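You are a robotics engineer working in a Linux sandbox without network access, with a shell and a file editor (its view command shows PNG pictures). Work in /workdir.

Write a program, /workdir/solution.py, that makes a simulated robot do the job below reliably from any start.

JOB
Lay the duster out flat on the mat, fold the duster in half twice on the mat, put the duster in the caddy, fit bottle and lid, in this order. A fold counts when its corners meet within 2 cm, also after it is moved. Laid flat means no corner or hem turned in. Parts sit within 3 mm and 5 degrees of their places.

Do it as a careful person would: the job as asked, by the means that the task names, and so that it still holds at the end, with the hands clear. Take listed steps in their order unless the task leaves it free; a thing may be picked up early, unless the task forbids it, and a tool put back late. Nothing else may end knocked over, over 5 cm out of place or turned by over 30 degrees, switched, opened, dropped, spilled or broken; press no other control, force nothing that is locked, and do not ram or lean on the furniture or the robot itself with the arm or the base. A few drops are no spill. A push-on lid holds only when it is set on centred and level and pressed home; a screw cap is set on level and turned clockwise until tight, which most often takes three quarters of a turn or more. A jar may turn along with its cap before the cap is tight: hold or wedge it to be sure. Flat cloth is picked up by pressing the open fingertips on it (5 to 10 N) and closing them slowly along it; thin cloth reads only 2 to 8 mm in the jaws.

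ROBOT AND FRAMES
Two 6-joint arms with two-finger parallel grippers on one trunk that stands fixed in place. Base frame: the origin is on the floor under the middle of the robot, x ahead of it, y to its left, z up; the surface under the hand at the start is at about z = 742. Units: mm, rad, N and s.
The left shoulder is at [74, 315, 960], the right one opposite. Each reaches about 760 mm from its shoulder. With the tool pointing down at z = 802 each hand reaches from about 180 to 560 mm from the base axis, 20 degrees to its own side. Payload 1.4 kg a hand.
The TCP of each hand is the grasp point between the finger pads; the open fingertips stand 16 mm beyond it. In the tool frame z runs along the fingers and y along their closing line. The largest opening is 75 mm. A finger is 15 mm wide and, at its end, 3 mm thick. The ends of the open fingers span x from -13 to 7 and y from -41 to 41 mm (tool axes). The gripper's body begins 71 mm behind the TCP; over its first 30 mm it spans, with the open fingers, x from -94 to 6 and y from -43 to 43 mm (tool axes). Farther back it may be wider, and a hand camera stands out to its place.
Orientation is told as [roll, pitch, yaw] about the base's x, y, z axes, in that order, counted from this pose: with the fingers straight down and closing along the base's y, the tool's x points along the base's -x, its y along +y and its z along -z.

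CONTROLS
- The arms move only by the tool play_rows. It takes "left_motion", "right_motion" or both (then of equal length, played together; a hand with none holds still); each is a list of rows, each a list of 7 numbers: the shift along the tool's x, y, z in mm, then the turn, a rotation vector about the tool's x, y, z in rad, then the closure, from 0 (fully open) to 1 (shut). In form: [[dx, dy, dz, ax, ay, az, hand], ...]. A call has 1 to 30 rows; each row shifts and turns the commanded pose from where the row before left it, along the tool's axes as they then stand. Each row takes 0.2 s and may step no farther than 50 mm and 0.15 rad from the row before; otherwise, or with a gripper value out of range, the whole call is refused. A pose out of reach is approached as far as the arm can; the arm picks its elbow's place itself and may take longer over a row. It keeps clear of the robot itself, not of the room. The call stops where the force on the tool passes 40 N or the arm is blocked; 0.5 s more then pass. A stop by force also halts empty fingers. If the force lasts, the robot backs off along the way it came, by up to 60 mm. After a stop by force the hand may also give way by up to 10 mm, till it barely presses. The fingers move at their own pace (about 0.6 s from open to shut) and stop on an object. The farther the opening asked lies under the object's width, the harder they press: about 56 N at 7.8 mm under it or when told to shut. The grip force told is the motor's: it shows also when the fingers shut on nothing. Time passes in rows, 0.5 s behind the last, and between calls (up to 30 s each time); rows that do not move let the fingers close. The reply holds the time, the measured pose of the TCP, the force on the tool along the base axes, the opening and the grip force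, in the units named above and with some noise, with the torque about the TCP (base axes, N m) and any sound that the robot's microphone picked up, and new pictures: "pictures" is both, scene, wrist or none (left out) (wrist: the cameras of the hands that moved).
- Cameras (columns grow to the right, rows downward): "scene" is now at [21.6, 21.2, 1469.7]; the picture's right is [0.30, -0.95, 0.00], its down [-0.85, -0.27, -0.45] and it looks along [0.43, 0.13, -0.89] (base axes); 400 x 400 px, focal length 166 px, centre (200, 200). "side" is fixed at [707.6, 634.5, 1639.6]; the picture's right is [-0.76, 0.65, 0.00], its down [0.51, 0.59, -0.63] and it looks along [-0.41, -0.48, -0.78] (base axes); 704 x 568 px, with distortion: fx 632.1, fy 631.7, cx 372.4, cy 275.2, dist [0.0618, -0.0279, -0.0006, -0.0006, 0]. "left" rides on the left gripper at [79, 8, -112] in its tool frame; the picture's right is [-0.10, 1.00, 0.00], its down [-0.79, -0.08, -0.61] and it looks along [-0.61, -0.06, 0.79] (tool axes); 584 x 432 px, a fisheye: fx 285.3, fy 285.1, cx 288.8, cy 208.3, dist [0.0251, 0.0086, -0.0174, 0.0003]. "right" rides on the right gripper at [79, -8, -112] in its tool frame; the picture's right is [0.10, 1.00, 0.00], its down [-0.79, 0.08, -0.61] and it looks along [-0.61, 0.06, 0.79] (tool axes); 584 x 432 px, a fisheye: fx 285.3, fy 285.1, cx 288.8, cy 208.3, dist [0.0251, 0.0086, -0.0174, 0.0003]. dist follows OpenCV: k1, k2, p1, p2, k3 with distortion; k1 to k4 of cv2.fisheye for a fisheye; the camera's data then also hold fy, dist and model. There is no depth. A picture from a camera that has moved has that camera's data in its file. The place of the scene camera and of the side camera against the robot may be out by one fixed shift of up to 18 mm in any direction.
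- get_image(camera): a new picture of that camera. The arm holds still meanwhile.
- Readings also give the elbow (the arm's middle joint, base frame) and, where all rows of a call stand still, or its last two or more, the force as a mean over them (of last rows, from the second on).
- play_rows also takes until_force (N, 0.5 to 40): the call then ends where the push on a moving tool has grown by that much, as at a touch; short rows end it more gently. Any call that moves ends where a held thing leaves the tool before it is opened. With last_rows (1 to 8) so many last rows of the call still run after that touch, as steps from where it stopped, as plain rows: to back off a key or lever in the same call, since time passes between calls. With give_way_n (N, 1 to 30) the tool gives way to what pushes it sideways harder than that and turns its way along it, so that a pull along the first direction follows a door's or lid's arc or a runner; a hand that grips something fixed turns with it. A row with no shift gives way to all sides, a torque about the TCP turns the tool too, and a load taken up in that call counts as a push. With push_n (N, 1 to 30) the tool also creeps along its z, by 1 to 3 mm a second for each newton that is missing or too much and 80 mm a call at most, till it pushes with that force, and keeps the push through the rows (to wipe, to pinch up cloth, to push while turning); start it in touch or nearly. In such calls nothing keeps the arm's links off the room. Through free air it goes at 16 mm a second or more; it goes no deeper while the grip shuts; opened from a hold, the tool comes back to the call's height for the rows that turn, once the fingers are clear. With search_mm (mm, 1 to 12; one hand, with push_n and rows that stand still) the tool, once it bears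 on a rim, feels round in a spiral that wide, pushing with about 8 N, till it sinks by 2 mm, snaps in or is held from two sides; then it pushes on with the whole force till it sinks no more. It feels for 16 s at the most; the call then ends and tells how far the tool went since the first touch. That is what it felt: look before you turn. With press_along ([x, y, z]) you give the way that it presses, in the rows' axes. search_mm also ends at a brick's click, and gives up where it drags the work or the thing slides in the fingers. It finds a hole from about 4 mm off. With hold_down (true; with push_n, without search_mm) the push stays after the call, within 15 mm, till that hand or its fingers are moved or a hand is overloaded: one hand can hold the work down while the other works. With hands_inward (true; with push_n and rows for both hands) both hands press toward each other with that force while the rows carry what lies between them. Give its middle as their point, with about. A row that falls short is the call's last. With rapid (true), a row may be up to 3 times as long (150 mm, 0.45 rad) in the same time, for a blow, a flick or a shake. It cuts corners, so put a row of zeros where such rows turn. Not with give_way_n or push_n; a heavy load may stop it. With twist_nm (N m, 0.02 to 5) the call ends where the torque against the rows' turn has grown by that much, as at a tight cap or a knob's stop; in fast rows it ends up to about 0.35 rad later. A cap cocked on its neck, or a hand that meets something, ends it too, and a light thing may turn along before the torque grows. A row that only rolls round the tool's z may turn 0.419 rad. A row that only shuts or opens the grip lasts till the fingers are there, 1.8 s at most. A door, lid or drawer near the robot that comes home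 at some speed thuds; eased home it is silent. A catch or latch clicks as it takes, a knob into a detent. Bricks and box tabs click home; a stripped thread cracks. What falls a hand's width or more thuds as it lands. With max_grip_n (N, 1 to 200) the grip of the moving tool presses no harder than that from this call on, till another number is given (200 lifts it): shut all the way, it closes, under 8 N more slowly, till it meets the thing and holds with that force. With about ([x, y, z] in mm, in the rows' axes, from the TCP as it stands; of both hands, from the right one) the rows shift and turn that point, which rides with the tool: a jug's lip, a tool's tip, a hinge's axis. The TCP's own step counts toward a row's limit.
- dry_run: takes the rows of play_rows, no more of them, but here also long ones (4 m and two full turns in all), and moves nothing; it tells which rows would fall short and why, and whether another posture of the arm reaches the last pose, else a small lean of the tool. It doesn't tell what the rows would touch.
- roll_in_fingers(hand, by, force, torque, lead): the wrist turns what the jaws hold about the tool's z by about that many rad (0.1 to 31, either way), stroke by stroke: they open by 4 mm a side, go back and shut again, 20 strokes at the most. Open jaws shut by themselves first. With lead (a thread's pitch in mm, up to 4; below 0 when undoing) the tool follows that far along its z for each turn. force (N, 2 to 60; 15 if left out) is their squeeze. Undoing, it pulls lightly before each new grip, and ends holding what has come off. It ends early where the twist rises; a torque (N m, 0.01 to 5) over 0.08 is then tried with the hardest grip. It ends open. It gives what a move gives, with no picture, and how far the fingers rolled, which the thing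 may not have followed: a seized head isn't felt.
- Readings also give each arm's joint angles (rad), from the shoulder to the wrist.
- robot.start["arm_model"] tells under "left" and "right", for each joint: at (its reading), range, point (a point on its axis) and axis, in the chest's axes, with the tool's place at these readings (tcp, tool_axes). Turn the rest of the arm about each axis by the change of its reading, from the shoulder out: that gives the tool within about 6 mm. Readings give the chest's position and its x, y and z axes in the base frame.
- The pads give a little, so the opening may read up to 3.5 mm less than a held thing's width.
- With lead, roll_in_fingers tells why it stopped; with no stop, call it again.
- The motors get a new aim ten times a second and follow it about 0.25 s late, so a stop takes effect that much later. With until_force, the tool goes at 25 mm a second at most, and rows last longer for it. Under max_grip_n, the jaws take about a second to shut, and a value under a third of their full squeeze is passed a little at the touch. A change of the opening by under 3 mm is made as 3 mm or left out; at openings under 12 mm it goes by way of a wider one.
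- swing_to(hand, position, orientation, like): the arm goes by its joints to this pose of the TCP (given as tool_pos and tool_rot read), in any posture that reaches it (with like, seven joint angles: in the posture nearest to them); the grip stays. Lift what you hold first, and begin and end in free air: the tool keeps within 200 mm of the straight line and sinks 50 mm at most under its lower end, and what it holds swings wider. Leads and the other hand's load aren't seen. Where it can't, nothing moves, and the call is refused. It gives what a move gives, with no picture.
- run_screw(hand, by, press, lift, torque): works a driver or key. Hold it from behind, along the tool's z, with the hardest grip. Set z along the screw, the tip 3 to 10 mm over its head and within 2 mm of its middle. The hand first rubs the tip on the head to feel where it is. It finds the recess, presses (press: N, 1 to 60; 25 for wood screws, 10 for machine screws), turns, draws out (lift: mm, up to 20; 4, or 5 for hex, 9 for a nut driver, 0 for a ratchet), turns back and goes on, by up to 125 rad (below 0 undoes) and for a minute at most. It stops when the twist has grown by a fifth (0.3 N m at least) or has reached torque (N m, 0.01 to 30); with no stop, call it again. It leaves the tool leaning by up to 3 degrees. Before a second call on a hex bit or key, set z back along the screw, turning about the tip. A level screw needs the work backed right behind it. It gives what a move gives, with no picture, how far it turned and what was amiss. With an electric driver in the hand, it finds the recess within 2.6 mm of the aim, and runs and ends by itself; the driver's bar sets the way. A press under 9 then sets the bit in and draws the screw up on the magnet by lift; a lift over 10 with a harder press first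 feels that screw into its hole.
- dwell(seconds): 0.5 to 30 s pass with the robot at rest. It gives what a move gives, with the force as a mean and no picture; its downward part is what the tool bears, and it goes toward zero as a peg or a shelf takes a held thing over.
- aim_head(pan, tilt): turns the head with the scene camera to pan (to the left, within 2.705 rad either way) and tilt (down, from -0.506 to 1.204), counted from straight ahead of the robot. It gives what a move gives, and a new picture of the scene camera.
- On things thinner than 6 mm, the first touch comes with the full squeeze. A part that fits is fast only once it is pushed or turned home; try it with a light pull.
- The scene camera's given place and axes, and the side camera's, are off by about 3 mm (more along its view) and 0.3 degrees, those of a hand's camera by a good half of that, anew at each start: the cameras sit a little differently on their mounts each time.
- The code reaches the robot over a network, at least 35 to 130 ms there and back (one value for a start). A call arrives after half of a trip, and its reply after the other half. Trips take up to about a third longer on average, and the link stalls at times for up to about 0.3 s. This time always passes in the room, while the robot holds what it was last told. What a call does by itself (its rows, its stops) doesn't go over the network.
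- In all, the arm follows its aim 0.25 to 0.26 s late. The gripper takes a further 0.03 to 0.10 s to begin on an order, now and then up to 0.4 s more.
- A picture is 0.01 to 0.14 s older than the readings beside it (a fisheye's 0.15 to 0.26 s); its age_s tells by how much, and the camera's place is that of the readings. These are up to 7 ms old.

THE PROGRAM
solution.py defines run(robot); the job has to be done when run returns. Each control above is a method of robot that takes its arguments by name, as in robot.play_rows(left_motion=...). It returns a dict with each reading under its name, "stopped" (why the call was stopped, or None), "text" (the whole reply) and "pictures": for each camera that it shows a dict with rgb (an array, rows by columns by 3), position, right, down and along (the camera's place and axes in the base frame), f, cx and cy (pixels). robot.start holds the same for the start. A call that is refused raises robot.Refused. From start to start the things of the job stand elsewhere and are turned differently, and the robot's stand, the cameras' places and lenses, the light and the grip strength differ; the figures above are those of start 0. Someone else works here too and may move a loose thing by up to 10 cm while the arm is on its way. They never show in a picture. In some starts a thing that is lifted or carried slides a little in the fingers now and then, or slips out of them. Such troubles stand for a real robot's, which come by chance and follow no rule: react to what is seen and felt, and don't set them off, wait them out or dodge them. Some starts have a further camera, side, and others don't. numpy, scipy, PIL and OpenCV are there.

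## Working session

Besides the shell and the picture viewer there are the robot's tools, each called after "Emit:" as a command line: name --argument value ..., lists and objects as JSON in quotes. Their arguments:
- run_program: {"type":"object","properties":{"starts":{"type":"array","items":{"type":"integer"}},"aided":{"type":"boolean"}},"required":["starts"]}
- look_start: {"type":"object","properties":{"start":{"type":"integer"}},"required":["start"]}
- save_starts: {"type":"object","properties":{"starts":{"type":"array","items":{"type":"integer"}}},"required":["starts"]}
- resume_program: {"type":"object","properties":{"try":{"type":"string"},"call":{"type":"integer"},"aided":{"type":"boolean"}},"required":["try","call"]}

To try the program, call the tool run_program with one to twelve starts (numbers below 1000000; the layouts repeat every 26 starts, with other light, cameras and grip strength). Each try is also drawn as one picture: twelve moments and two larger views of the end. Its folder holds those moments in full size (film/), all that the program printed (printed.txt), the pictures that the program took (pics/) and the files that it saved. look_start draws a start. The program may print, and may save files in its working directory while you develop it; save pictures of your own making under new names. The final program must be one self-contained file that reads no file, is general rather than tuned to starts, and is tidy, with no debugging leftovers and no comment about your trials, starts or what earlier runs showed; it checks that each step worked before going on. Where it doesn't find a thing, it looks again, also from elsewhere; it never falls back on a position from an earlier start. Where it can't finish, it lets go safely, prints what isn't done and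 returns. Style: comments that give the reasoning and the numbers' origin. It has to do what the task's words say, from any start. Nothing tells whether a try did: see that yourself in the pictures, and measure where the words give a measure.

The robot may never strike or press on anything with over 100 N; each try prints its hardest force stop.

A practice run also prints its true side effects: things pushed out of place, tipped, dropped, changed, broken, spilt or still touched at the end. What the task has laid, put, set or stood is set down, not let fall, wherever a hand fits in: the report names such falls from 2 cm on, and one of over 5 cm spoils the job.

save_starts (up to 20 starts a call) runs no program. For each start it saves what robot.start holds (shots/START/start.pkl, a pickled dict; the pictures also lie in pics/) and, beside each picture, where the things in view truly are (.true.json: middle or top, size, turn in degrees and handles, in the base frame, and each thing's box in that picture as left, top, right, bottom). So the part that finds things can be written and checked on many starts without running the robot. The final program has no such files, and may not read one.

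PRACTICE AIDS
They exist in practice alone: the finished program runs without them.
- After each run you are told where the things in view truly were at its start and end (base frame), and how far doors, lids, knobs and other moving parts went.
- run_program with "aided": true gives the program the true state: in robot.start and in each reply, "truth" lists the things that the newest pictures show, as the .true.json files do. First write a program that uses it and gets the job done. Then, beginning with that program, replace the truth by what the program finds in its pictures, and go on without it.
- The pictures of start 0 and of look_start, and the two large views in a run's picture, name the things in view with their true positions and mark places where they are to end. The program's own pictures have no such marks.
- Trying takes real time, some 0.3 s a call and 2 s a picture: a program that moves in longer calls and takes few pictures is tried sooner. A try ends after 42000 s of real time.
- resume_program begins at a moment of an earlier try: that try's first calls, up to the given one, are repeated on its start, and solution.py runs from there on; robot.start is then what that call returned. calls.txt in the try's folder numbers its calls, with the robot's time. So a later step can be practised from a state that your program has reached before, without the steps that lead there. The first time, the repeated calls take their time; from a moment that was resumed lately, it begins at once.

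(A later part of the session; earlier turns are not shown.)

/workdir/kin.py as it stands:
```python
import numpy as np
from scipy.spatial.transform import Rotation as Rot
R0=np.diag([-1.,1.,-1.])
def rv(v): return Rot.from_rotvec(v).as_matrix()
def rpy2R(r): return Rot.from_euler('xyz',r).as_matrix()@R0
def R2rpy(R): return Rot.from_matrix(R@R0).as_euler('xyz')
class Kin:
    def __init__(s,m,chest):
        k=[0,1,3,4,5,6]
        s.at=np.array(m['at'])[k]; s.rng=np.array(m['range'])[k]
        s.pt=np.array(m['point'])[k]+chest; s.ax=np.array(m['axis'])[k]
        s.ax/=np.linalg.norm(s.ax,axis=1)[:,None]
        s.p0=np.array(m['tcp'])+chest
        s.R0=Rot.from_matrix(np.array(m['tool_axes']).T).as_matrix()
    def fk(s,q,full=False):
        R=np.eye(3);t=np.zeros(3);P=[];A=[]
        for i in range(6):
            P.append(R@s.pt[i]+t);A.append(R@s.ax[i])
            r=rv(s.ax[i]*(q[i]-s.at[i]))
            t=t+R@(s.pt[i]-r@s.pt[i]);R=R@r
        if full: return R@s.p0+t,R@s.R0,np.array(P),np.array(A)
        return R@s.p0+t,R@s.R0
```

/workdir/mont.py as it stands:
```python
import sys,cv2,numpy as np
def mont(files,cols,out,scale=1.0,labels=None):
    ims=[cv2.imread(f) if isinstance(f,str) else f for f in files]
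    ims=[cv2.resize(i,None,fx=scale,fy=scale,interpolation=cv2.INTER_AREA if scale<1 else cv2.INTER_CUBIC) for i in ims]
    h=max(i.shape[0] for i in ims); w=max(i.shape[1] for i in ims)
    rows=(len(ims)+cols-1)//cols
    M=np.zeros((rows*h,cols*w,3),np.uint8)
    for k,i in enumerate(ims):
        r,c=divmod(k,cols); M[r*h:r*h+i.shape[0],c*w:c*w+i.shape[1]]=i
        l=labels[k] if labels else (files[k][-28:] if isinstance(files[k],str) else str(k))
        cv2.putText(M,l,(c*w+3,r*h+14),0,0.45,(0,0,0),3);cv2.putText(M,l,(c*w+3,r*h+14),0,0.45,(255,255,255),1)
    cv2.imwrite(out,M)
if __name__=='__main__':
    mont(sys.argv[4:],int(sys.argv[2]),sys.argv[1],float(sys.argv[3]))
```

```bash
cd /workdir; cat >> kin.py <<'E'
def ik(hand,p,R):
    """analytic; returns q(6), spare reach"""
    side=1 if hand=='left' else -1
    w=p-44*R[:,0]-166.3*R[:,2]-np.array([60,300*side,960.])
    az=np.arctan2(w[1],w[0]); er=np.array([np.cos(az),np.sin(az),0]); et=np.array([-er[1],er[0],0])
    z=R[:,2]; b=np.arcsin(np.clip(z@et,-1,1)); ph=np.arctan2(-z[2],z@er)
    r=np.hypot(w[0],w[1])-20-74*np.cos(ph); h=w[2]+74*np.sin(ph)
    d=np.hypot(r,h); L1,L2=264,np.hypot(245,60)
    c=np.clip((d*d-L1*L1-L2*L2)/(2*L1*L2),-1,1); bend=np.arccos(c)
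    q1=np.arctan2(r,h)-np.arctan2(L2*np.sin(bend),L1+L2*np.cos(bend))
    q3=bend+np.arctan2(60,245)
    q4=ph-(q1+q3-np.pi/2)
    u=np.cos(ph)*er-np.sin(ph)*np.array([0,0,1.])
    x0=np.cross(et,u); y0=np.cross(z,x0)
    roll=np.arctan2(R[:,0]@y0,R[:,0]@x0)
    return np.array([-side*az,q1,q3,q4,np.pi/2+side*b,-side*roll]),L1+L2-d
E
python3 -c "
import pickle,numpy as np
from kin import *
np.set_printoptions(precision=3,suppress=True)
d=pickle.load(open(f'shots/0/start.pkl','rb'))
rng=np.random.default_rng(0)
for h in ('left','right'):
    k=Kin(d['arm_model'][h],np.array([0,0,960.]))
    for i in range(3):
        q=k.at+rng.normal(0,.3,6)
        p,R=k.fk(q);print(q,ik(h,p,R))
"
cat > solution.py <<'E'
import os,time,sys,numpy as np
def run(robot):
    print(os.getcwd(), [a for a in dir(robot) if not a.startswith('_')])
    print(robot.start.get('truth'))
    def show(r,h='right'):
        print(r['t'],r[h+'_tool_pos'],r[h+'_tool_rot'],r[h+'_force'],r[h+'_width'],r['stopped'])
    show(robot.start)
    t=time.time()
    for i in range(3):
        r=robot.play_rows(right_motion=[[0,0,0,0,0,0,0]]); show(r)
    print(r['text'], list(r))
    for i in range(4):
        r=robot.play_rows(right_motion=[[-10,0,5,0,0,0,0]]*3); show(r)
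    for i in range(3):
        r=robot.play_rows(right_motion=[[0,0,0,0,0,0,0]]); show(r)
    for i in range(6):
        r=robot.play_rows(right_motion=[[0,0,-2,0,0,0,0]]); show(r)
    for i in range(6):
        r=robot.play_rows(right_motion=[[0,-2,0,0,0,0,0]]); show(r)
    for i in range(4):
        r=robot.play_rows(right_motion=[[10,0,-5,0,0,0,0]]*3); show(r)
    print(time.time()-t)
    r=robot.dry_run(right_motion=[[-400,0,0,0,0,0,0]]); print(r)
    r=robot.play_rows(right_motion=[[0,-40,0,0,0,0,1]]*8,pictures='wrist'); show(r)
    r=robot.aim_head(pan=0.2,tilt=1.1); print(r['text'])
    print(r.get('truth'))
    r=robot.get_image(camera='left'); print(r['text'],list(r))
    r=robot.get_image(camera='side'); print(r['text'],list(r))
    print(time.time()-t)
E
```

```text
[-0.783  0.031  1.977  1.318  1.417 -0.704] (array([-0.783,  0.03 ,  1.977,  1.318,  1.417, -0.704]), np.float64(182.64038613197613))
[-0.429  0.354  1.574  0.907  1.39  -0.8  ] (array([-0.429,  0.354,  1.574,  0.907,  1.39 , -0.8  ]), np.float64(110.57191508225395))
[-1.518  0.005  1.411  1.066  1.414 -0.908] (array([-1.518,  0.004,  1.412,  1.066,  1.414, -0.908]), np.float64(86.01046938546733))
[0.954 0.724 1.306 1.791 1.374 0.923] (array([0.954, 0.724, 1.306, 1.791, 1.374, 0.923]), np.float64(71.51945215067133))
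[1.102 0.439 1.121 1.104 1.436 0.883] (array([1.102, 0.439, 1.121, 1.104, 1.436, 0.883]), np.float64(49.26932395247076))
[0.528 0.348 1.297 1.543 1.638 0.924] (array([0.528, 0.348, 1.297, 1.543, 1.638, 0.924]), np.float64(70.33349968591199))
```

Emit:
run_program --starts '[0]' --aided true

```text
start 0: the program ran to its end; ended at 28 s after 31 calls; force stops 0; side effects: none; picture: runs/003_start0/film.png
truly, at the start (base frame, mm): duster middle [467.0, 121.0, 766.0], its own corners [[461.0, 108.0, 743.0], [478.0, 26.0, 743.0], [466.0, 182.0, 780.0], [530.0, 202.0, 743.0]], 20% lying open; mat top [380.0, 100.0, 742.0], turned -90.0 degrees; caddy top [340.0, -245.0, 744.0], turned -90.0 degrees; polish bottle middle [534.0, 366.0, 792.0], turned 109.0 degrees; caddy lid middle [282.0, 457.0, 760.0], turned -96.0 degrees; caddy middle [364.0, -245.0, 767.0], turned -90.0 degrees
truly, at the end (base frame, mm): duster middle [467.0, 121.0, 766.0], its own corners [[461.0, 108.0, 743.0], [478.0, 26.0, 743.0], [466.0, 182.0, 780.0], [530.0, 202.0, 743.0]], 20% lying open; mat top [380.0, 100.0, 742.0], turned -90.0 degrees; caddy top [340.0, -245.0, 744.0], turned -90.0 degrees; polish bottle middle [534.0, 366.0, 792.0], turned 109.0 degrees; caddy lid middle [282.0, 457.0, 760.0], turned -96.0 degrees; caddy middle [364.0, -245.0, 767.0], turned -90.0 degrees
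0, 743.0], [466.0, 182.0, 780.0], [530.0, 202.0, 743.0]], 'lies_open': 0.2}, {'name': 'mat', 'top': [380.0, 100.0, 742.0], 'size': [410.0, 410.0], 'yaw': -90.0}, {'name': 'caddy', 'top': [340.0, -245.0, 744.0], 'size': [188.0, 188.0], 'yaw': -90.0}, {'name': 'polish bottle', 'centre': [534.0, 366.0, 792.0], 'size': [32.0, 32.0, 104.0], 'yaw': 109.0, 'tilt': 0, 'foot_top_z': [740.0, 844.0]}, {'name': 'caddy lid', 'centre': [282.0, 457.0, 760.0], 'size': [198.0, 198.0, 40.0], 'yaw': -96.0, 'tilt': 0, 'foot_top_z': [740.0, 780.0]}, {'name': 'caddy', 'centre': [364.0, -245.0, 767.0], 'size': [196.0, 244.0, 55.0], 'yaw': -90.0, 'tilt': 0, 'foot_top_z': [740.0, 795.0]}], 'pictures': {}}
26.6 [272.0, -347.2, 985.7] [-0.013, 0.007, -0.033] [-2.5, 0.1, -1.6] 0.0 None
t: 27.8
left_tool_pos: [213.6, 512.8, 972.1]
left_tool_rot: [0.005, 0.005, 0.007]
left_force: [-0.4, -1.1, 0.4]
left_torque: [-0.04, 0.03, 0.0]
left_width: 74.9
left_finger_force: 0.0
left_joint angles: [-0.82, 0.07, 0.0, 1.785, 1.286, 1.578, -0.813]
left_elbow: [85.9, 327.8, 1222.9]
right_tool_pos: [272.1, -349.5, 985.6]
right_tool_rot: [-0.007, 0.007, 0.005]
right_force: [-2.1, 1.7, -1.8]
right_torque: [-0.06, 0.04, -0.07]
right_width: 0.0
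right_finger_force: 43.1
right_joint angles: [-0.185, -0.038, 0.0, 1.841, 1.344, 1.58, -0.19]
right_elbow: [70.1, -302.0, 1224.1]
chest position: [0.1, -0.1, 960.1]
chest axes: [[1.0, 0.0, 0.0], [0.0, 1.0, 0.0], [0.0, 0.0, 1.0]]
head pan, tilt: [0.201, 1.101]
[{'name': 'duster', 'centre': [467.0, 121.0, 766.0], 'corners': [[543.0, 183.0, 746.0], [515.0, 227.0, 743.0], [412.0, 44.0, 755.0], [478.0, 26.0, 743.0]], 'top_z': 810.0, 'own_corners': [[461.0, 108.0, 743.0], [478.0, 26.0, 743.0], [466.0, 182.0, 780.0], [530.0, 202.0, 743.0]], 'lies_open': 0.2}, {'name': 'mat', 'top': [380.0, 100.0, 742.0], 'size': [410.0, 410.0], 'yaw': -90.0}, {'name': 'caddy', 'top': [340.0, -245.0, 744.0], 'size': [188.0, 188.0], 'yaw': -90.0}, {'name': 'polish bottle', 'centre': [534.0, 366.0, 792.0], 'size': [32.0, 32.0, 104.0], 'yaw': 109.0, 'tilt': 0, 'foot_top_z': [740.0, 844.0]}, {'name': 'caddy lid', 'centre': [282.0, 457.0, 760.0], 'size': [198.0, 198.0, 40.0], 'yaw': -96.0, 'tilt': 0, 'foot_top_z': [740.0, 780.0]}, {'name': 'caddy', 'centre': [364.0, -245.0, 767.0], 'size': [196.0, 244.0, 55.0], 'yaw': -90.0, 'tilt': 0, 'foot_top_z': [740.0, 795.0]}]
taken ['stopped', 'text', 'taken', 'truth', 'pictures']
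taken ['stopped', 'text', 'taken', 'truth', 'pictures']
60.85247206687927
```

```bash
cd /workdir; ls -R runs/003_start0; cut -c1-700 runs/003_start0/printed.txt | head -70; cat runs/003_start0/calls.txt | head
```

```text
runs/003_start0:
calls.txt
film
film.png
pics
printed.txt
solution.py

runs/003_start0/film:
00_0s.png
01_6s.png
02_6s.png
03_11s.png
04_11s.png
05_17s.png
06_17s.png
07_23s.png
08_23s.png
09_28s.png
10_28s.png
11_28s.png

runs/003_start0/pics:
000_left.json
000_left.png
000_right.json
000_right.png
000_scene.json
000_scene.png
000_side.json
000_side.png
032_right.json
032_right.png
033_scene.json
033_scene.png
034_left.json
034_left.png
035_side.json
035_side.png
/workdir/runs/003_start0 ['Refused', 'start']
[{'name': 'duster', 'centre': [467.0, 121.0, 766.0], 'corners': [[543.0, 183.0, 746.0], [515.0, 227.0, 743.0], [412.0, 44.0, 755.0], [478.0, 26.0, 743.0]], 'top_z': 810.0, 'own_corners': [[461.0, 108.0, 743.0], [478.0, 26.0, 743.0], [466.0, 182.0, 780.0], [530.0, 202.0, 743.0]], 'lies_open': 0.2}, {'name': 'mat', 'top': [380.0, 100.0, 742.0], 'size': [410.0, 410.0], 'yaw': -90.0}, {'name': 'caddy', 'top': [340.0, -245.0, 744.0], 'size': [188.0, 188.0], 'yaw': -90.0}, {'name': 'polish bottle', 'centre': [534.0, 366.0, 792.0], 'size': [32.0, 32.0, 104.0], 'yaw': 109.0, 'tilt': 0, 'foot_top_z': [740.0, 844.0]}, {'name': 'caddy lid', 'centre': [282.0, 457.0, 760.0], 'size': [198.0, 198.0, 40.0],
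0.0 [271.7, -21.4, 975.6] [0.002, -0.005, 0.012] [-0.2, 0.2, -0.7] 74.9 None
0.8 [271.6, -21.2, 975.6] [0.002, -0.005, 0.014] [-0.2, 0.7, 1.1] 74.9 None
1.6 [271.6, -21.2, 975.6] [0.002, -0.005, 0.014] [-0.1, -0.1, -1.1] 74.9 None
2.4 [271.6, -21.2, 975.6] [0.002, -0.005, 0.014] [-0.2, 0.4, 0.6] 74.9 None
t: 2.4
left_tool_pos: [213.5, 512.8, 972.1]
left_tool_rot: [0.005, 0.005, 0.007]
left_force: [-0.5, 0.5, -0.7]
left_mean force: [0.1, -0.01, 0.02]
left_torque: [0.02, 0.02, -0.01]
left_width: 74.9
left_finger_force: 0.1
left_joint angles: [-0.82, 0.07, 0.0, 1.785, 1.286, 1.578, -0.813]
left_elbow: [85.9, 327.8, 1222.9]
right_tool_pos: [271.6, -21.2, 975.6]
right_tool_rot: [0.002, -0.005, 0.014]
right_force: [-0.2, 0.4, 0.6]
right_mean force: [-0.06, 0.18, 0.25]
right_torque: [0.03, -0.02, 0.0]
right_width: 74.9
right_finger_force: 0.1
right_joint angles: [0.831, 0.41, 0.0, 1.344, 1.381, 1.574, 0.817]
right_elbow: [144.8, -207.0, 1202.2]
right joints allow a turn about the tool's z of: [1.222, -2.967]
chest position: [0.1, -0.1, 960.1]
chest axes: [[1.0, 0.0, 0.0], [0.0, 1.0, 0.0], [0.0, 0.0, 1.0]]
head pan, tilt: [0.304, 1.105] ['stopped', 'text', 't', 'left_tool_pos', 'left_tool_rot', 'left_force', 'left_mean force', 'left_torque', 'left_width', 'left_finger_force', 'left_joint angles', 'left_elbow', 'right_tool_pos', 'right_tool_rot', 'right_force', 'right_mean force', 'right_torque', 'right_width', 'right_finger_force', 'right_joint angles', 'right_elbow', "right joints allow a turn about the tool's z of", 'chest position', 'chest axes', 'head pan, tilt', 'truth', 'pictures']
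3.6 [293.9, -23.0, 961.3] [-0.009, 0.003, 0.004] [-6.8, -3.7, -3.2] 74.9 None
4.8 [325.0, -20.7, 950.5] [-0.004, -0.002, 0.005] [-6.4, -4.3, -3.3] 74.9 None
6.0 [353.9, -21.3, 934.9] [-0.005, -0.002, 0.005] [-7.8, -5.5, -1.8] 74.9 None
7.2 [388.0, -17.3, 920.0] [0.009, -0.019, 0.007] [-9.5, -6.5, -3.8] 74.9 None
8.0 [388.4, -17.3, 920.9] [0.008, -0.019, 0.011] [-10.0, -5.4, -2.1] 74.9 None
8.9 [388.4, -17.3, 920.9] [0.008, -0.019, 0.009] [-9.1, -5.8, -3.2] 74.9 None
9.7 [388.5, -17.4, 920.9] [0.008, -0.019, 0.009] [-9.2, -6.4, -3.2] 74.9 None
10.5 [389.7, -16.8, 923.4] [0.01, -0.023, 0.011] [-10.1, -6.8, -3.6] 74.9 None
11.2 [388.7, -18.1, 923.6] [0.007, -0.015, 0.011] [-8.8, -5.5, -4.2] 74.9 None
12.1 [389.3, -18.0, 925.9] [0.007, -0.017, 0.011] [-8.5, -6.2, -3.3] 74.9 None
12.9 [390.1, -17.4, 928.4] [0.009, -0.021, 0.011] [-9.0, -6.4, -2.6] 74.9 None
13.7 [390.2, -17.2, 930.9] [0.01, -0.021, 0.011] [-10.2, -6.3, -3.8] 74.9 None
14.6 [390.4, -17.4, 933.0] [0.009, -0.021, 0.009] [-10.4, -6.5, -3.7] 74.9 None
15.3 [390.8, -18.6, 933.3] [0.009, -0.019, 0.009] [-0.9, 0.0, 0.6] 74.9 None
16.1 [391.5, -19.4, 933.3] [0.009, -0.019, 0.009] [3.0, 3.8, 2.5] 74.9 None
17.0 [390.4, -22.7, 930.4] [0.0, -0.009, 0.009] [3.4, 4.2, 2.6] 74.9 None
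17.8 [388.4, -25.9, 926.2] [-0.009, 0.004, 0.009] [5.6, 5.4, 2.3] 74.9 None
18.7 [388.6, -27.0, 924.2] [-0.011, 0.005, 0.011] [6.8, 6.2, 1.8] 74.9 None
19.5 [390.1, -29.0, 924.1] [-0.011, 0.005, 0.009] [7.1, 6.0, 2.2] 74.9 None
20.8 [364.1, -35.8, 936.5] [-0.016, 0.012, 0.021] [7.9, 3.5, 2.4] 74.9 None
21.9 [335.9, -34.8, 952.5] [-0.011, 0.007, 0.021] [6.8, 4.6, 2.4] 74.9 None
23.1 [308.2, -32.4, 968.1] [-0.001, -0.003, 0.021] [6.1, 4.9, 2.6] 74.9 None
24.4 [278.1, -31.5, 984.0] [0.005, -0.009, 0.023] [6.7, 5.0, 2.9] 74.9 None
47.42037057876587
{'stopped': None, 'text': 'right hand would fall short: row 1 (row 1: joint 4 at its end (1 is at the shoulder); short by 330.0 mm and 0.0 rad; no clear posture reaches the last pose from here)', 'right hand would fall short': 'row 1 (row 1: joint 4 at its end (1 is at the shoulder); short by 330.0 mm and 0.0 rad; no clear posture reaches the last pose from here)', 'truth': [{'name': 'duster', 'centre': [467.0, 121.0, 766.0], 'corners': [[543.0, 183.0, 746.0], [515.0, 227.0, 743.0], [412.0, 44.0, 755.0], [478.0, 26.0, 743.0]], 'top_z': 810.0, 'own_corners': [[461.0, 108.0, 743.0], [478.0, 26.0, 743.0], [466.0, 182.0, 780.0], [530.0, 202.0, 743.0]], 'lies_open': 0.2}, {'name': 'mat', 'top': [
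26.6 [272.0, -347.2, 985.7] [-0.013, 0.007, -0.033] [-2.5, 0.1, -1.6] 0.0 None
t: 27.8
left_tool_pos: [213.6, 512.8, 972.1]
left_tool_rot: [0.005, 0.005, 0.007]
left_force: [-0.4, -1.1, 0.4]
left_torque: [-0.04, 0.03, 0.0]
left_width: 74.9
left_finger_force: 0.0
left_joint angles: [-0.82, 0.07, 0.0, 1.785, 1.286, 1.578, -0.813]
left_elbow: [85.9, 327.8, 1222.9]
right_tool_pos: [272.1, -349.5, 985.6]
right_tool_rot: [-0.007, 0.007, 0.005]
right_force: [-2.1, 1.7, -1.8]
right_torque: [-0.06, 0.04, -0.07]
right_width: 0.0
right_finger_force: 43.1
1 0.8 s play_rows
2 1.6 s play_rows
3 2.4 s play_rows
4 3.6 s play_rows
5 4.8 s play_rows
6 6.0 s play_rows
7 7.2 s play_rows
8 8.0 s play_rows
9 8.9 s play_rows
10 9.7 s play_rows
```

```bash
cd /workdir; python3 mont.py v/a.png 3 1 shots/{1,2,3,4,5,6,7,8,9}/pics/000_right.png
```

```text
(no output)
```

View /workdir/v/a.png

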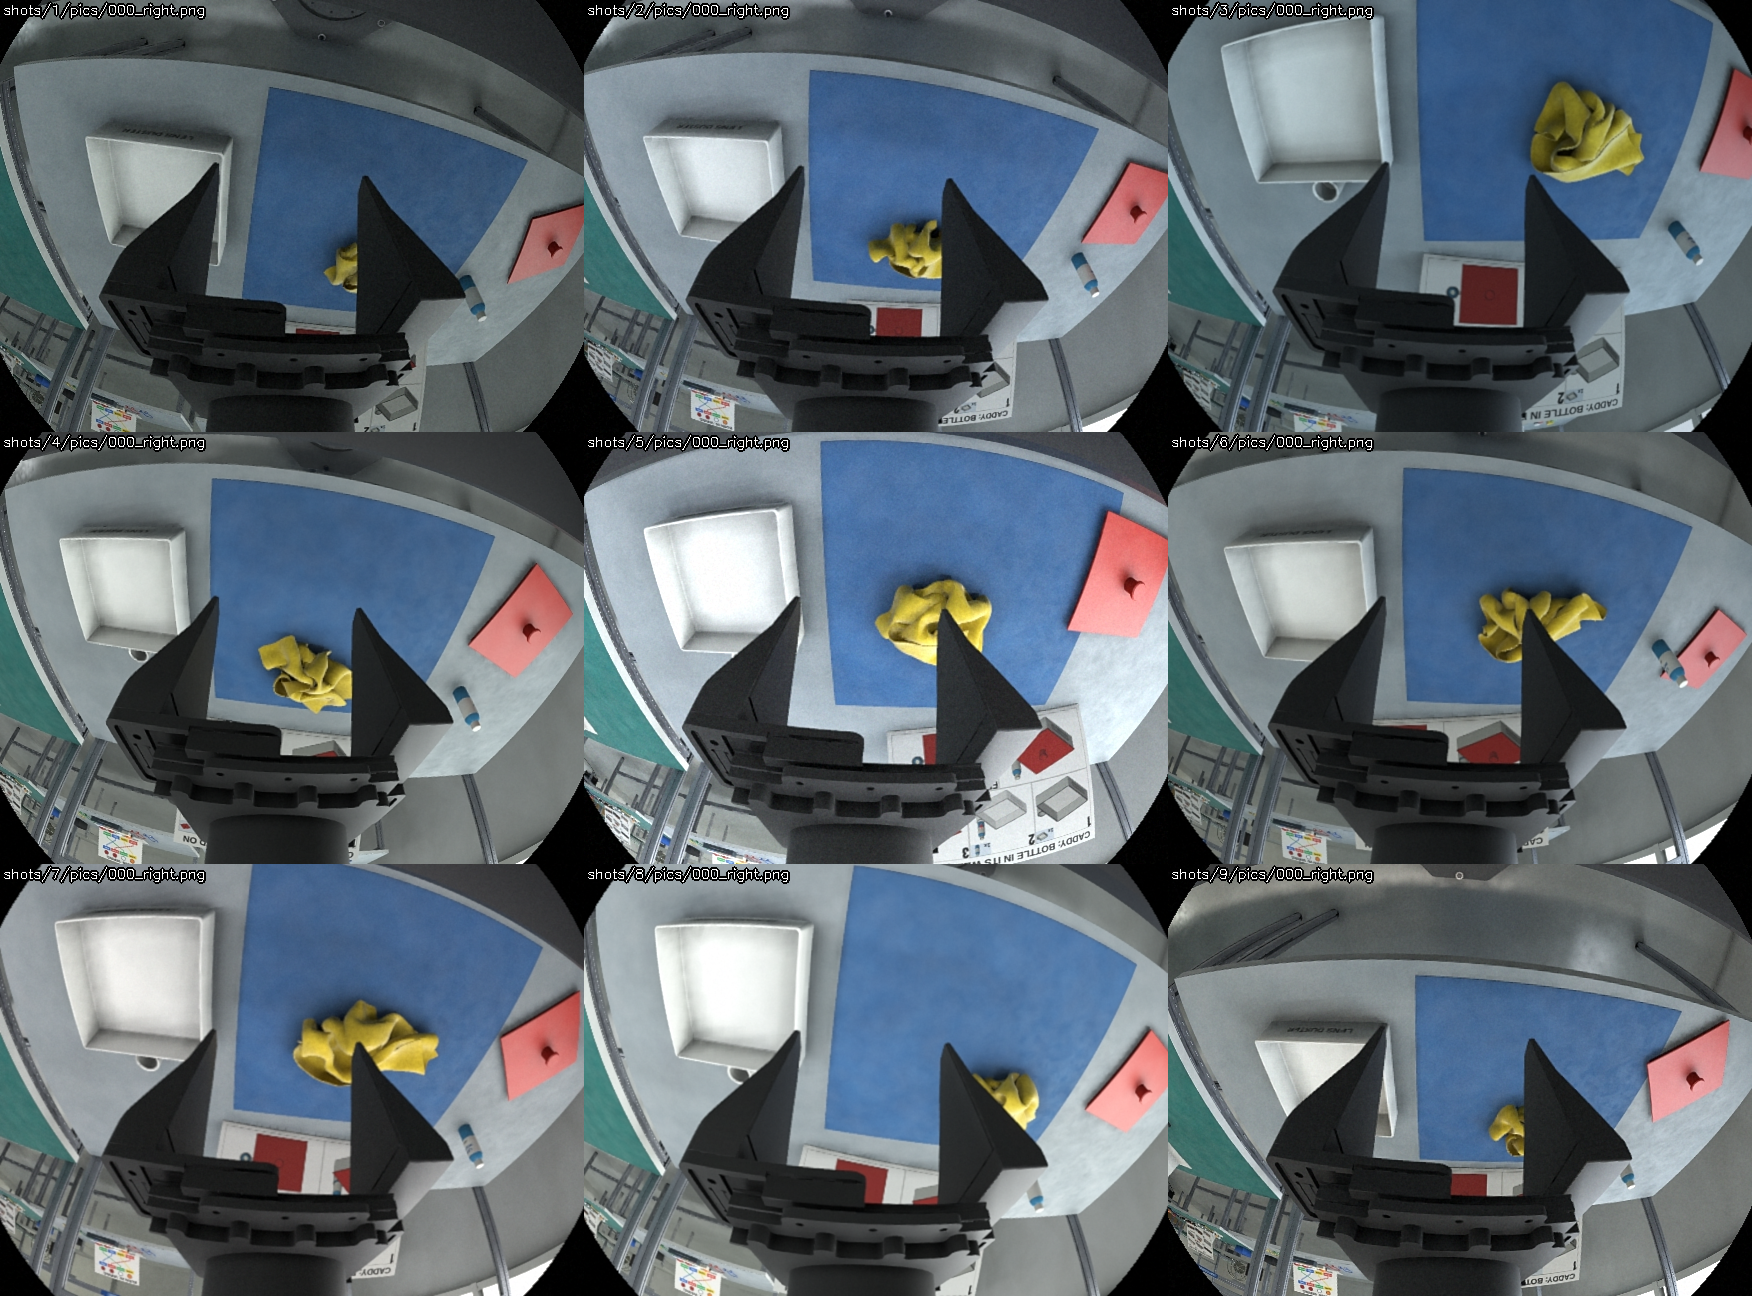

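```bash
cd /workdir; cat > vis.py <<'E'
import numpy as np,cv2,json
from scipy.optimize import least_squares
from scipy import ndimage as ndi
from kin import rv,Rot
class Cam:
    def __init__(s,pic):
        s.rgb=pic['rgb']; s.p=np.array(pic['position'],float)
        s.R=Rot.from_matrix(np.array([pic['right'],pic['down'],pic['along']]).T).as_matrix()
        s.K=np.array([[pic['f'],0,pic['cx']],[0,pic.get('fy',pic['f']),pic['cy']],[0,0,1.]])
        s.fish=pic.get('model')=='fisheye'
        s.dist=np.array(pic.get('dist',np.zeros(5)),float)
    def rays(s,uv):
        uv=np.asarray(uv,float).reshape(-1,2)
        if s.fish:
            m=(uv-s.K[:2,2])/np.diag(s.K)[:2]; d=np.maximum(np.hypot(*m.T),1e-9); t=d.copy(); k=s.dist
            for _ in range(8): t=d/(1+k[0]*t**2+k[1]*t**4+k[2]*t**6+k[3]*t**8)
            return np.c_[m*(np.sin(t)/d)[:,None],np.cos(t)]
        m=cv2.undistortPoints(uv[:,None],s.K,s.dist)[:,0]; v=np.c_[m,np.ones(len(m))]
        return v/np.linalg.norm(v,axis=1)[:,None]
    def pix(s,c):
        c=np.asarray(c,float).reshape(-1,3)
        if s.fish:
            r=np.maximum(np.hypot(c[:,0],c[:,1]),1e-9); t=np.minimum(np.arctan2(r,c[:,2]),1.5); k=s.dist
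            m=c[:,:2]*(t*(1+k[0]*t**2+k[1]*t**4+k[2]*t**6+k[3]*t**8)/r)[:,None]
        else:
            m=c[:,:2]/np.maximum(c[:,2:],1e-6); k=s.dist; r2=(m**2).sum(1); x,y=m.T
            g=1+k[0]*r2+k[1]*r2**2+k[4]*r2**3
            m=np.c_[x*g+2*k[2]*x*y+k[3]*(r2+2*x*x),y*g+k[2]*(r2+2*y*y)+2*k[3]*x*y]
        return m*np.diag(s.K)[:2]+s.K[:2,2]
    def project(s,P): return s.pix((np.asarray(P,float).reshape(-1,3)-s.p)@s.R)
    def on_plane(s,uv,z):
        d=s.rays(uv)@s.R.T
        return s.p+d*((z-s.p[2])/np.minimum(d[:,2],-1e-3))[:,None]
def load(f):
    j=json.load(open(f[:-4]+'.json')); j['rgb']=cv2.imread(f)[:,:,::-1].copy(); return j
def chroma(rgb,s=0.8):
    f=cv2.GaussianBlur(rgb.astype(np.float32),(0,0),s); t=f.sum(2)+20
    return f,f/t[...,None]
def blue(rgb):
    f,c=chroma(rgb); return (c[...,2]-c[...,0]>0.16)&(c[...,2]-c[...,1]>0.07)
def samp(img,uv): return ndi.map_coordinates(img,[uv[...,1],uv[...,0]],order=1,mode='nearest')
def mat_edges(cam):
    m=blue(cam.rgb).astype(np.uint8); m=cv2.morphologyEx(m,cv2.MORPH_OPEN,np.ones((3,3)))
    n,lab,st,_=cv2.connectedComponentsWithStats(m); 
    big=[i for i in range(1,n) if st[i,4]>max(800,0.05*st[1:,4].max())]
    m=np.isin(lab,big).astype(np.uint8)
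    cs,_=cv2.findContours(m,cv2.RETR_EXTERNAL,cv2.CHAIN_APPROX_NONE)
    if not cs: return np.zeros((0,2))
    uv=np.vstack([c[::2,0] for c in cs]).astype(float)
    sm=cv2.GaussianBlur(m.astype(np.float32),(0,0),2.5)
    nrm=-np.c_[samp(cv2.Sobel(sm,-1,1,0),uv),samp(cv2.Sobel(sm,-1,0,1),uv)]; nrm/=np.linalg.norm(nrm,axis=1)[:,None]+1e-9
    f,c=chroma(cam.rgb,0.7); H,W=m.shape
    o=uv+4*nrm; i=uv-4*nrm
    ok=(o[:,0]>2)&(o[:,0]<W-3)&(o[:,1]>2)&(o[:,1]<H-3)
    sat=c.max(2)-c.min(2)
    ok&=(samp(sat,o)<0.12)&(samp(f[...,0],o)>1.35*samp(f[...,0],i)+5)
    uv,nrm=uv[ok],nrm[ok]
    ts=np.arange(-3.5,4.6,0.5); g=f[...,0]*.6+f[...,1]*.4
    pr=samp(g,uv[:,None]+ts[None,:,None]*nrm[:,None]); d=np.maximum(np.diff(pr,axis=1),0)**2
    t=(d*(ts[1:]-.25)).sum(1)/(d.sum(1)+1e-9)
    return uv+t[:,None]*nrm
def sq_res(P,c,yaw,half):
    q=(P[:,:2]-c)@np.array([[np.cos(yaw),-np.sin(yaw)],[np.sin(yaw),np.cos(yaw)]])
    a=np.abs(q); side=np.where(a[:,0]>a[:,1],np.where(q[:,0]>0,0,2),np.where(q[:,1]>0,1,3))
    return a.max(1)-half,side
def fit_pose(cam,uv,c,off=0.0):
    rays=cam.rays(uv+off)
    def pts(x):
        d=rays@(rv(x[3:])@cam.R).T; p=cam.p+x[:3]; t=(742-p[2])/np.minimum(d[:,2],-.05)
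        return p+d*t[:,None],t,d
    def res(x):
        P,t,d=pts(x); r,side=sq_res(P,c,0,205)
        ax=side%2; w=285/t*np.abs(d[:,2])/np.hypot(d[:,2],d[np.arange(len(d)),ax])
        return np.r_[r*w,x[:3]/30,x[3:]/0.1]
    x=np.zeros(6)
    for sc in (20,4,1): x=least_squares(res,x,loss='cauchy',f_scale=sc,x_scale=[1,1,1,.003,.003,.003]).x
    r=res(x)[:-6]; P,_,_=pts(x); side=sq_res(P,c,0,205)[1]; inl=np.abs(r)<1.5
    return x,np.sqrt(np.mean(r[inl]**2)),np.bincount(side[inl],minlength=4),inl
E
cat > t1.py <<'E'
from vis import *
from kin import *
import pickle
np.set_printoptions(precision=1,suppress=True,linewidth=160)
for s in range(26):
    d=pickle.load(open(f'shots/{s}/start.pkl','rb'))
    T={t['name']+('T' if 'top' in t else ''):t for t in json.load(open(f'shots/{s}/pics/000_scene.true.json'))['things']}
    cam=Cam(d['pictures']['right']); uv=mat_edges(cam)
    x,rms,cnt,inl=fit_pose(cam,uv,np.array(T['matT']['top'][:2]),0.5)
    tcp=np.array(d['right_tool_pos']); tt=cam.p+x[:3]+rv(x[3:])@(tcp-cam.p)
    print(s,'cam',x[:3],np.degrees(x[3:]),'tcp',tt-tcp,'%.2f'%rms,cnt,len(uv), d['right_joint angles'][0])
E
python3 t1.py
```

```text
0 cam [ -0.2  10.  -11.4] [ 0.6 -1.2 -1.1] tcp [ 2.2  9.6 -9.7] 0.11 [ 63  98  83 108] 358 0.831
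1 cam [15.3 -7.6 -7.9] [-1.8  1.7  4. ] tcp [ 11.5  -5.7 -10.5] 0.13 [ 34  56 128 105] 329 0.754
2 cam [  1.2   6.7 -15. ] [-1.1 -2.7  0.6] tcp [  6.3   5.5 -11.2] 0.12 [ 62  64 144 104] 378 0.813
3 cam [ 3.4  8.2 -4.5] [ 0.4  0.2 -4.2] tcp [ 3.5  3.1 -4.8] 0.10 [ 71 107  17 118] 313 0.258
4 cam [ 7.2  1.3 -4.9] [-2.8  0.4  0.9] tcp [ 6.3 -3.  -5.8] 0.09 [ 43  71 140  67] 328 0.719
5 cam [11.3  7.2 -6.2] [-2.4  2.4 -5.1] tcp [ 6.8 -4.3 -9.6] 0.13 [ 54  43 150 131] 398 0.888
6 cam [ -2.3   9.8 -11.7] [ 1.6 -2.7 -1.1] tcp [ 3.1 11.2 -7.4] 0.10 [ 55  82 144 115] 399 0.574
7 cam [ -5.6   9.4 -11.3] [-0.  -3.8  3. ] tcp [ 1.  13.8 -5.9] 0.11 [ 57  81  91 120] 359 0.761
8 cam [ 9.6  0.4 -9.7] [-3.3  1.4  2.9] tcp [  6.5  -2.  -11.9] 0.11 [ 55  87 128 130] 430 0.581
9 cam [  1.1  12.  -15.5] [-0.1 -3.6 -2. ] tcp [  8.2   8.8 -10.4] 0.14 [ 42  35 132  90] 301 0.836
10 cam [  2.    4.8 -12.1] [-0.3 -1.8  1.2] tcp [ 5.2  6.  -9.7] 0.11 [ 63  61 142  83] 358 0.817
11 cam [  6.2   6.3 -12. ] [-1.7 -1.8 -0.1] tcp [ 9.8  2.8 -9.6] 0.13 [ 34  52 128  88] 316 0.749
12 cam [  7.2   6.5 -13.4] [-0.4 -0.5 -0.6] tcp [  8.2   5.  -12.7] 0.12 [ 57  67 139 105] 385 0.862
13 cam [13.3  1.2 -7.3] [-1.5  2.3  0.2] tcp [  8.8  -1.4 -10.6] 0.13 [ 57  38 143 115] 362 0.518
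14 cam [12.5 -0.3 -7.5] [-4.1  1.3  3.7] tcp [ 9.4 -3.5 -9.8] 0.11 [ 60  79 143 126] 414 0.508
15 cam [ -2.    9.2 -14.9] [ 0.4 -3.7  0.5] tcp [ 4.9 10.6 -9.4] 0.11 [ 56  62 138 102] 381 0.77
16 cam [-1.   7.9 -7.8] [ 3.  -1.  -2.3] tcp [ 1.2 10.4 -5.9] 0.10 [ 65  80 149  79] 399 0.548
17 cam [ 10.2   7.3 -12.6] [-3.5 -0.8 -2.4] tcp [ 11.8  -2.8 -11.6] 0.11 [ 43  74 129 100] 353 0.761
18 cam [12.4 -3.  -7.3] [-2.5  1.5  2.1] tcp [ 9.1 -5.2 -9.7] 0.11 [ 67  57 134  63] 332 0.723
19 cam [-2.5  4.3 -8.3] [-0.3 -1.8  1. ] tcp [ 0.7  5.2 -5.8] 0.09 [ 73 102  24 112] 331 0.29
20 cam [ 3.7  5.  -9.9] [-1.  -0.9  0.4] tcp [ 5.3  3.6 -8.9] 0.11 [ 63  26 142  95] 351 0.834
21 cam [ 3.8  4.7 -9.6] [-1.7 -1.1  0.7] tcp [ 5.8  2.3 -8.3] 0.12 [ 56  33 140 118] 356 0.86
22 cam [ 0.2  2.4 -8.4] [ 0.3 -1.5  2.2] tcp [ 2.7  6.  -6.2] 0.12 [ 56  48  81 123] 317 0.26
23 cam [ -8.5   4.4 -16.4] [ 0.3 -3.5 -2.3] tcp [ -1.4   1.7 -11.3] 0.49 [ 51  83 142 113] 418 0.562
24 cam [ 1.1  2.7 -9.1] [ 2.  -2.   1.7] tcp [ 4.6  9.  -5.8] 0.12 [ 64  56 129  87] 340 0.719
25 cam [ 5.1 -4.3 -9. ] [-0.8  0.1  5. ] tcp [ 4.   1.2 -9.3] 0.10 [70 94 55 80] 306 0.543
```

```bash
cd /workdir; cat > mot0.py <<'E'
import numpy as np,pickle
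from scipy.spatial.transform import Rotation as Rot
R0=np.diag([-1.,1.,-1.])
def rv(v): return Rot.from_rotvec(v).as_matrix()
def vr(R): return Rot.from_matrix(R).as_rotvec()
def rpy2R(r): return Rot.from_euler('xyz',r).as_matrix()@R0
def R2rpy(R): return Rot.from_matrix(R@R0).as_euler('xyz')
SIDE={'left':1,'right':-1}
def ori(hand,p,yaw,tilt):
    az=np.arctan2(p[1]-300*SIDE[hand],p[0]-60)
    return rv(-tilt*np.array([-np.sin(az),np.cos(az),0]))@rv([0,0,yaw])@R0
class Rig:
    def __init__(s,robot):
        s.robot=robot; s.last=robot.start; s.log=[]
        s.cmd={h:s.read(h) for h in SIDE}; s.grip={h:0. for h in SIDE}
    def read(s,h): return np.array(s.last[h+'_tool_pos']),rpy2R(s.last[h+'_tool_rot'])
    def rows(s,h,p,R,n):
        p0,Ra=s.cmd[h]; w=vr(Ra.T@R); out=[]; Rp=Ra
        for i in range(n):
            out.append([*(Rp.T@(p-p0)/n),*(w/n),s.grip[h]]); Rp=Rp@rv(w/n)
        s.cmd[h]=(np.array(p,float),R); return [[float(v) for v in r] for r in out]
    def go(s,t,step=40,**k):
        n=max(int(np.ceil(max(np.linalg.norm(p-s.cmd[h][0])/step,np.linalg.norm(vr(s.cmd[h][1].T@R))/.14,1))) for h,(p,R) in t.items())
        m={h+'_motion':s.rows(h,p,R,n)+[[0,0,0,0,0,0,s.grip[h]]] for h,(p,R) in t.items()}
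        s.last=s.robot.play_rows(**m,**k); s.log.append((dict(s.cmd),s.last)); return s.last
E
cat > e1.py <<'E'
def run(robot):
    g=Rig(robot); rng=np.random.default_rng(1)
    mat=[t for t in robot.start['truth'] if t['name']=='mat'][0]['top']
    for h in ('right','left'):
        sd=SIDE[h]; n=0
        while n<24:
            p=np.array([mat[0]+rng.uniform(-170,120),mat[1]+rng.uniform(-200,200),rng.uniform(880,1080)])
            az=np.arctan2(p[1]-300*sd,p[0]-60)
            R=ori(h,p,az+rng.uniform(-1.7,1.7),rng.uniform(-.35,.6))
            q,spare=ik(h,p,R)
            if spare<4 or abs(q[3])>1.48 or p[0]<240: continue
            cp=p+R@[79,8*sd,-112]; v=np.array(mat)-cp; v/=np.linalg.norm(v)
            if v@(R@[-.3,0,.95])<.85: continue
            n+=1
            r=g.go({h:(p,R)},pictures='wrist')
            print(h,r['stopped'],np.round(g.read(h)[0]-p,1),np.round(vr(g.read(h)[1]@R.T),3),r[h+'_force'])
        p=np.array([260,420*sd,1000.]); g.go({h:(p,ori(h,p,0,0))})
    pickle.dump((mat,g.log),open('log.pkl','wb'))
E
(cat mot0.py; sed -n '/^def ik/,$p' kin.py; cat e1.py) > solution.py
```

```text
(no output)
```

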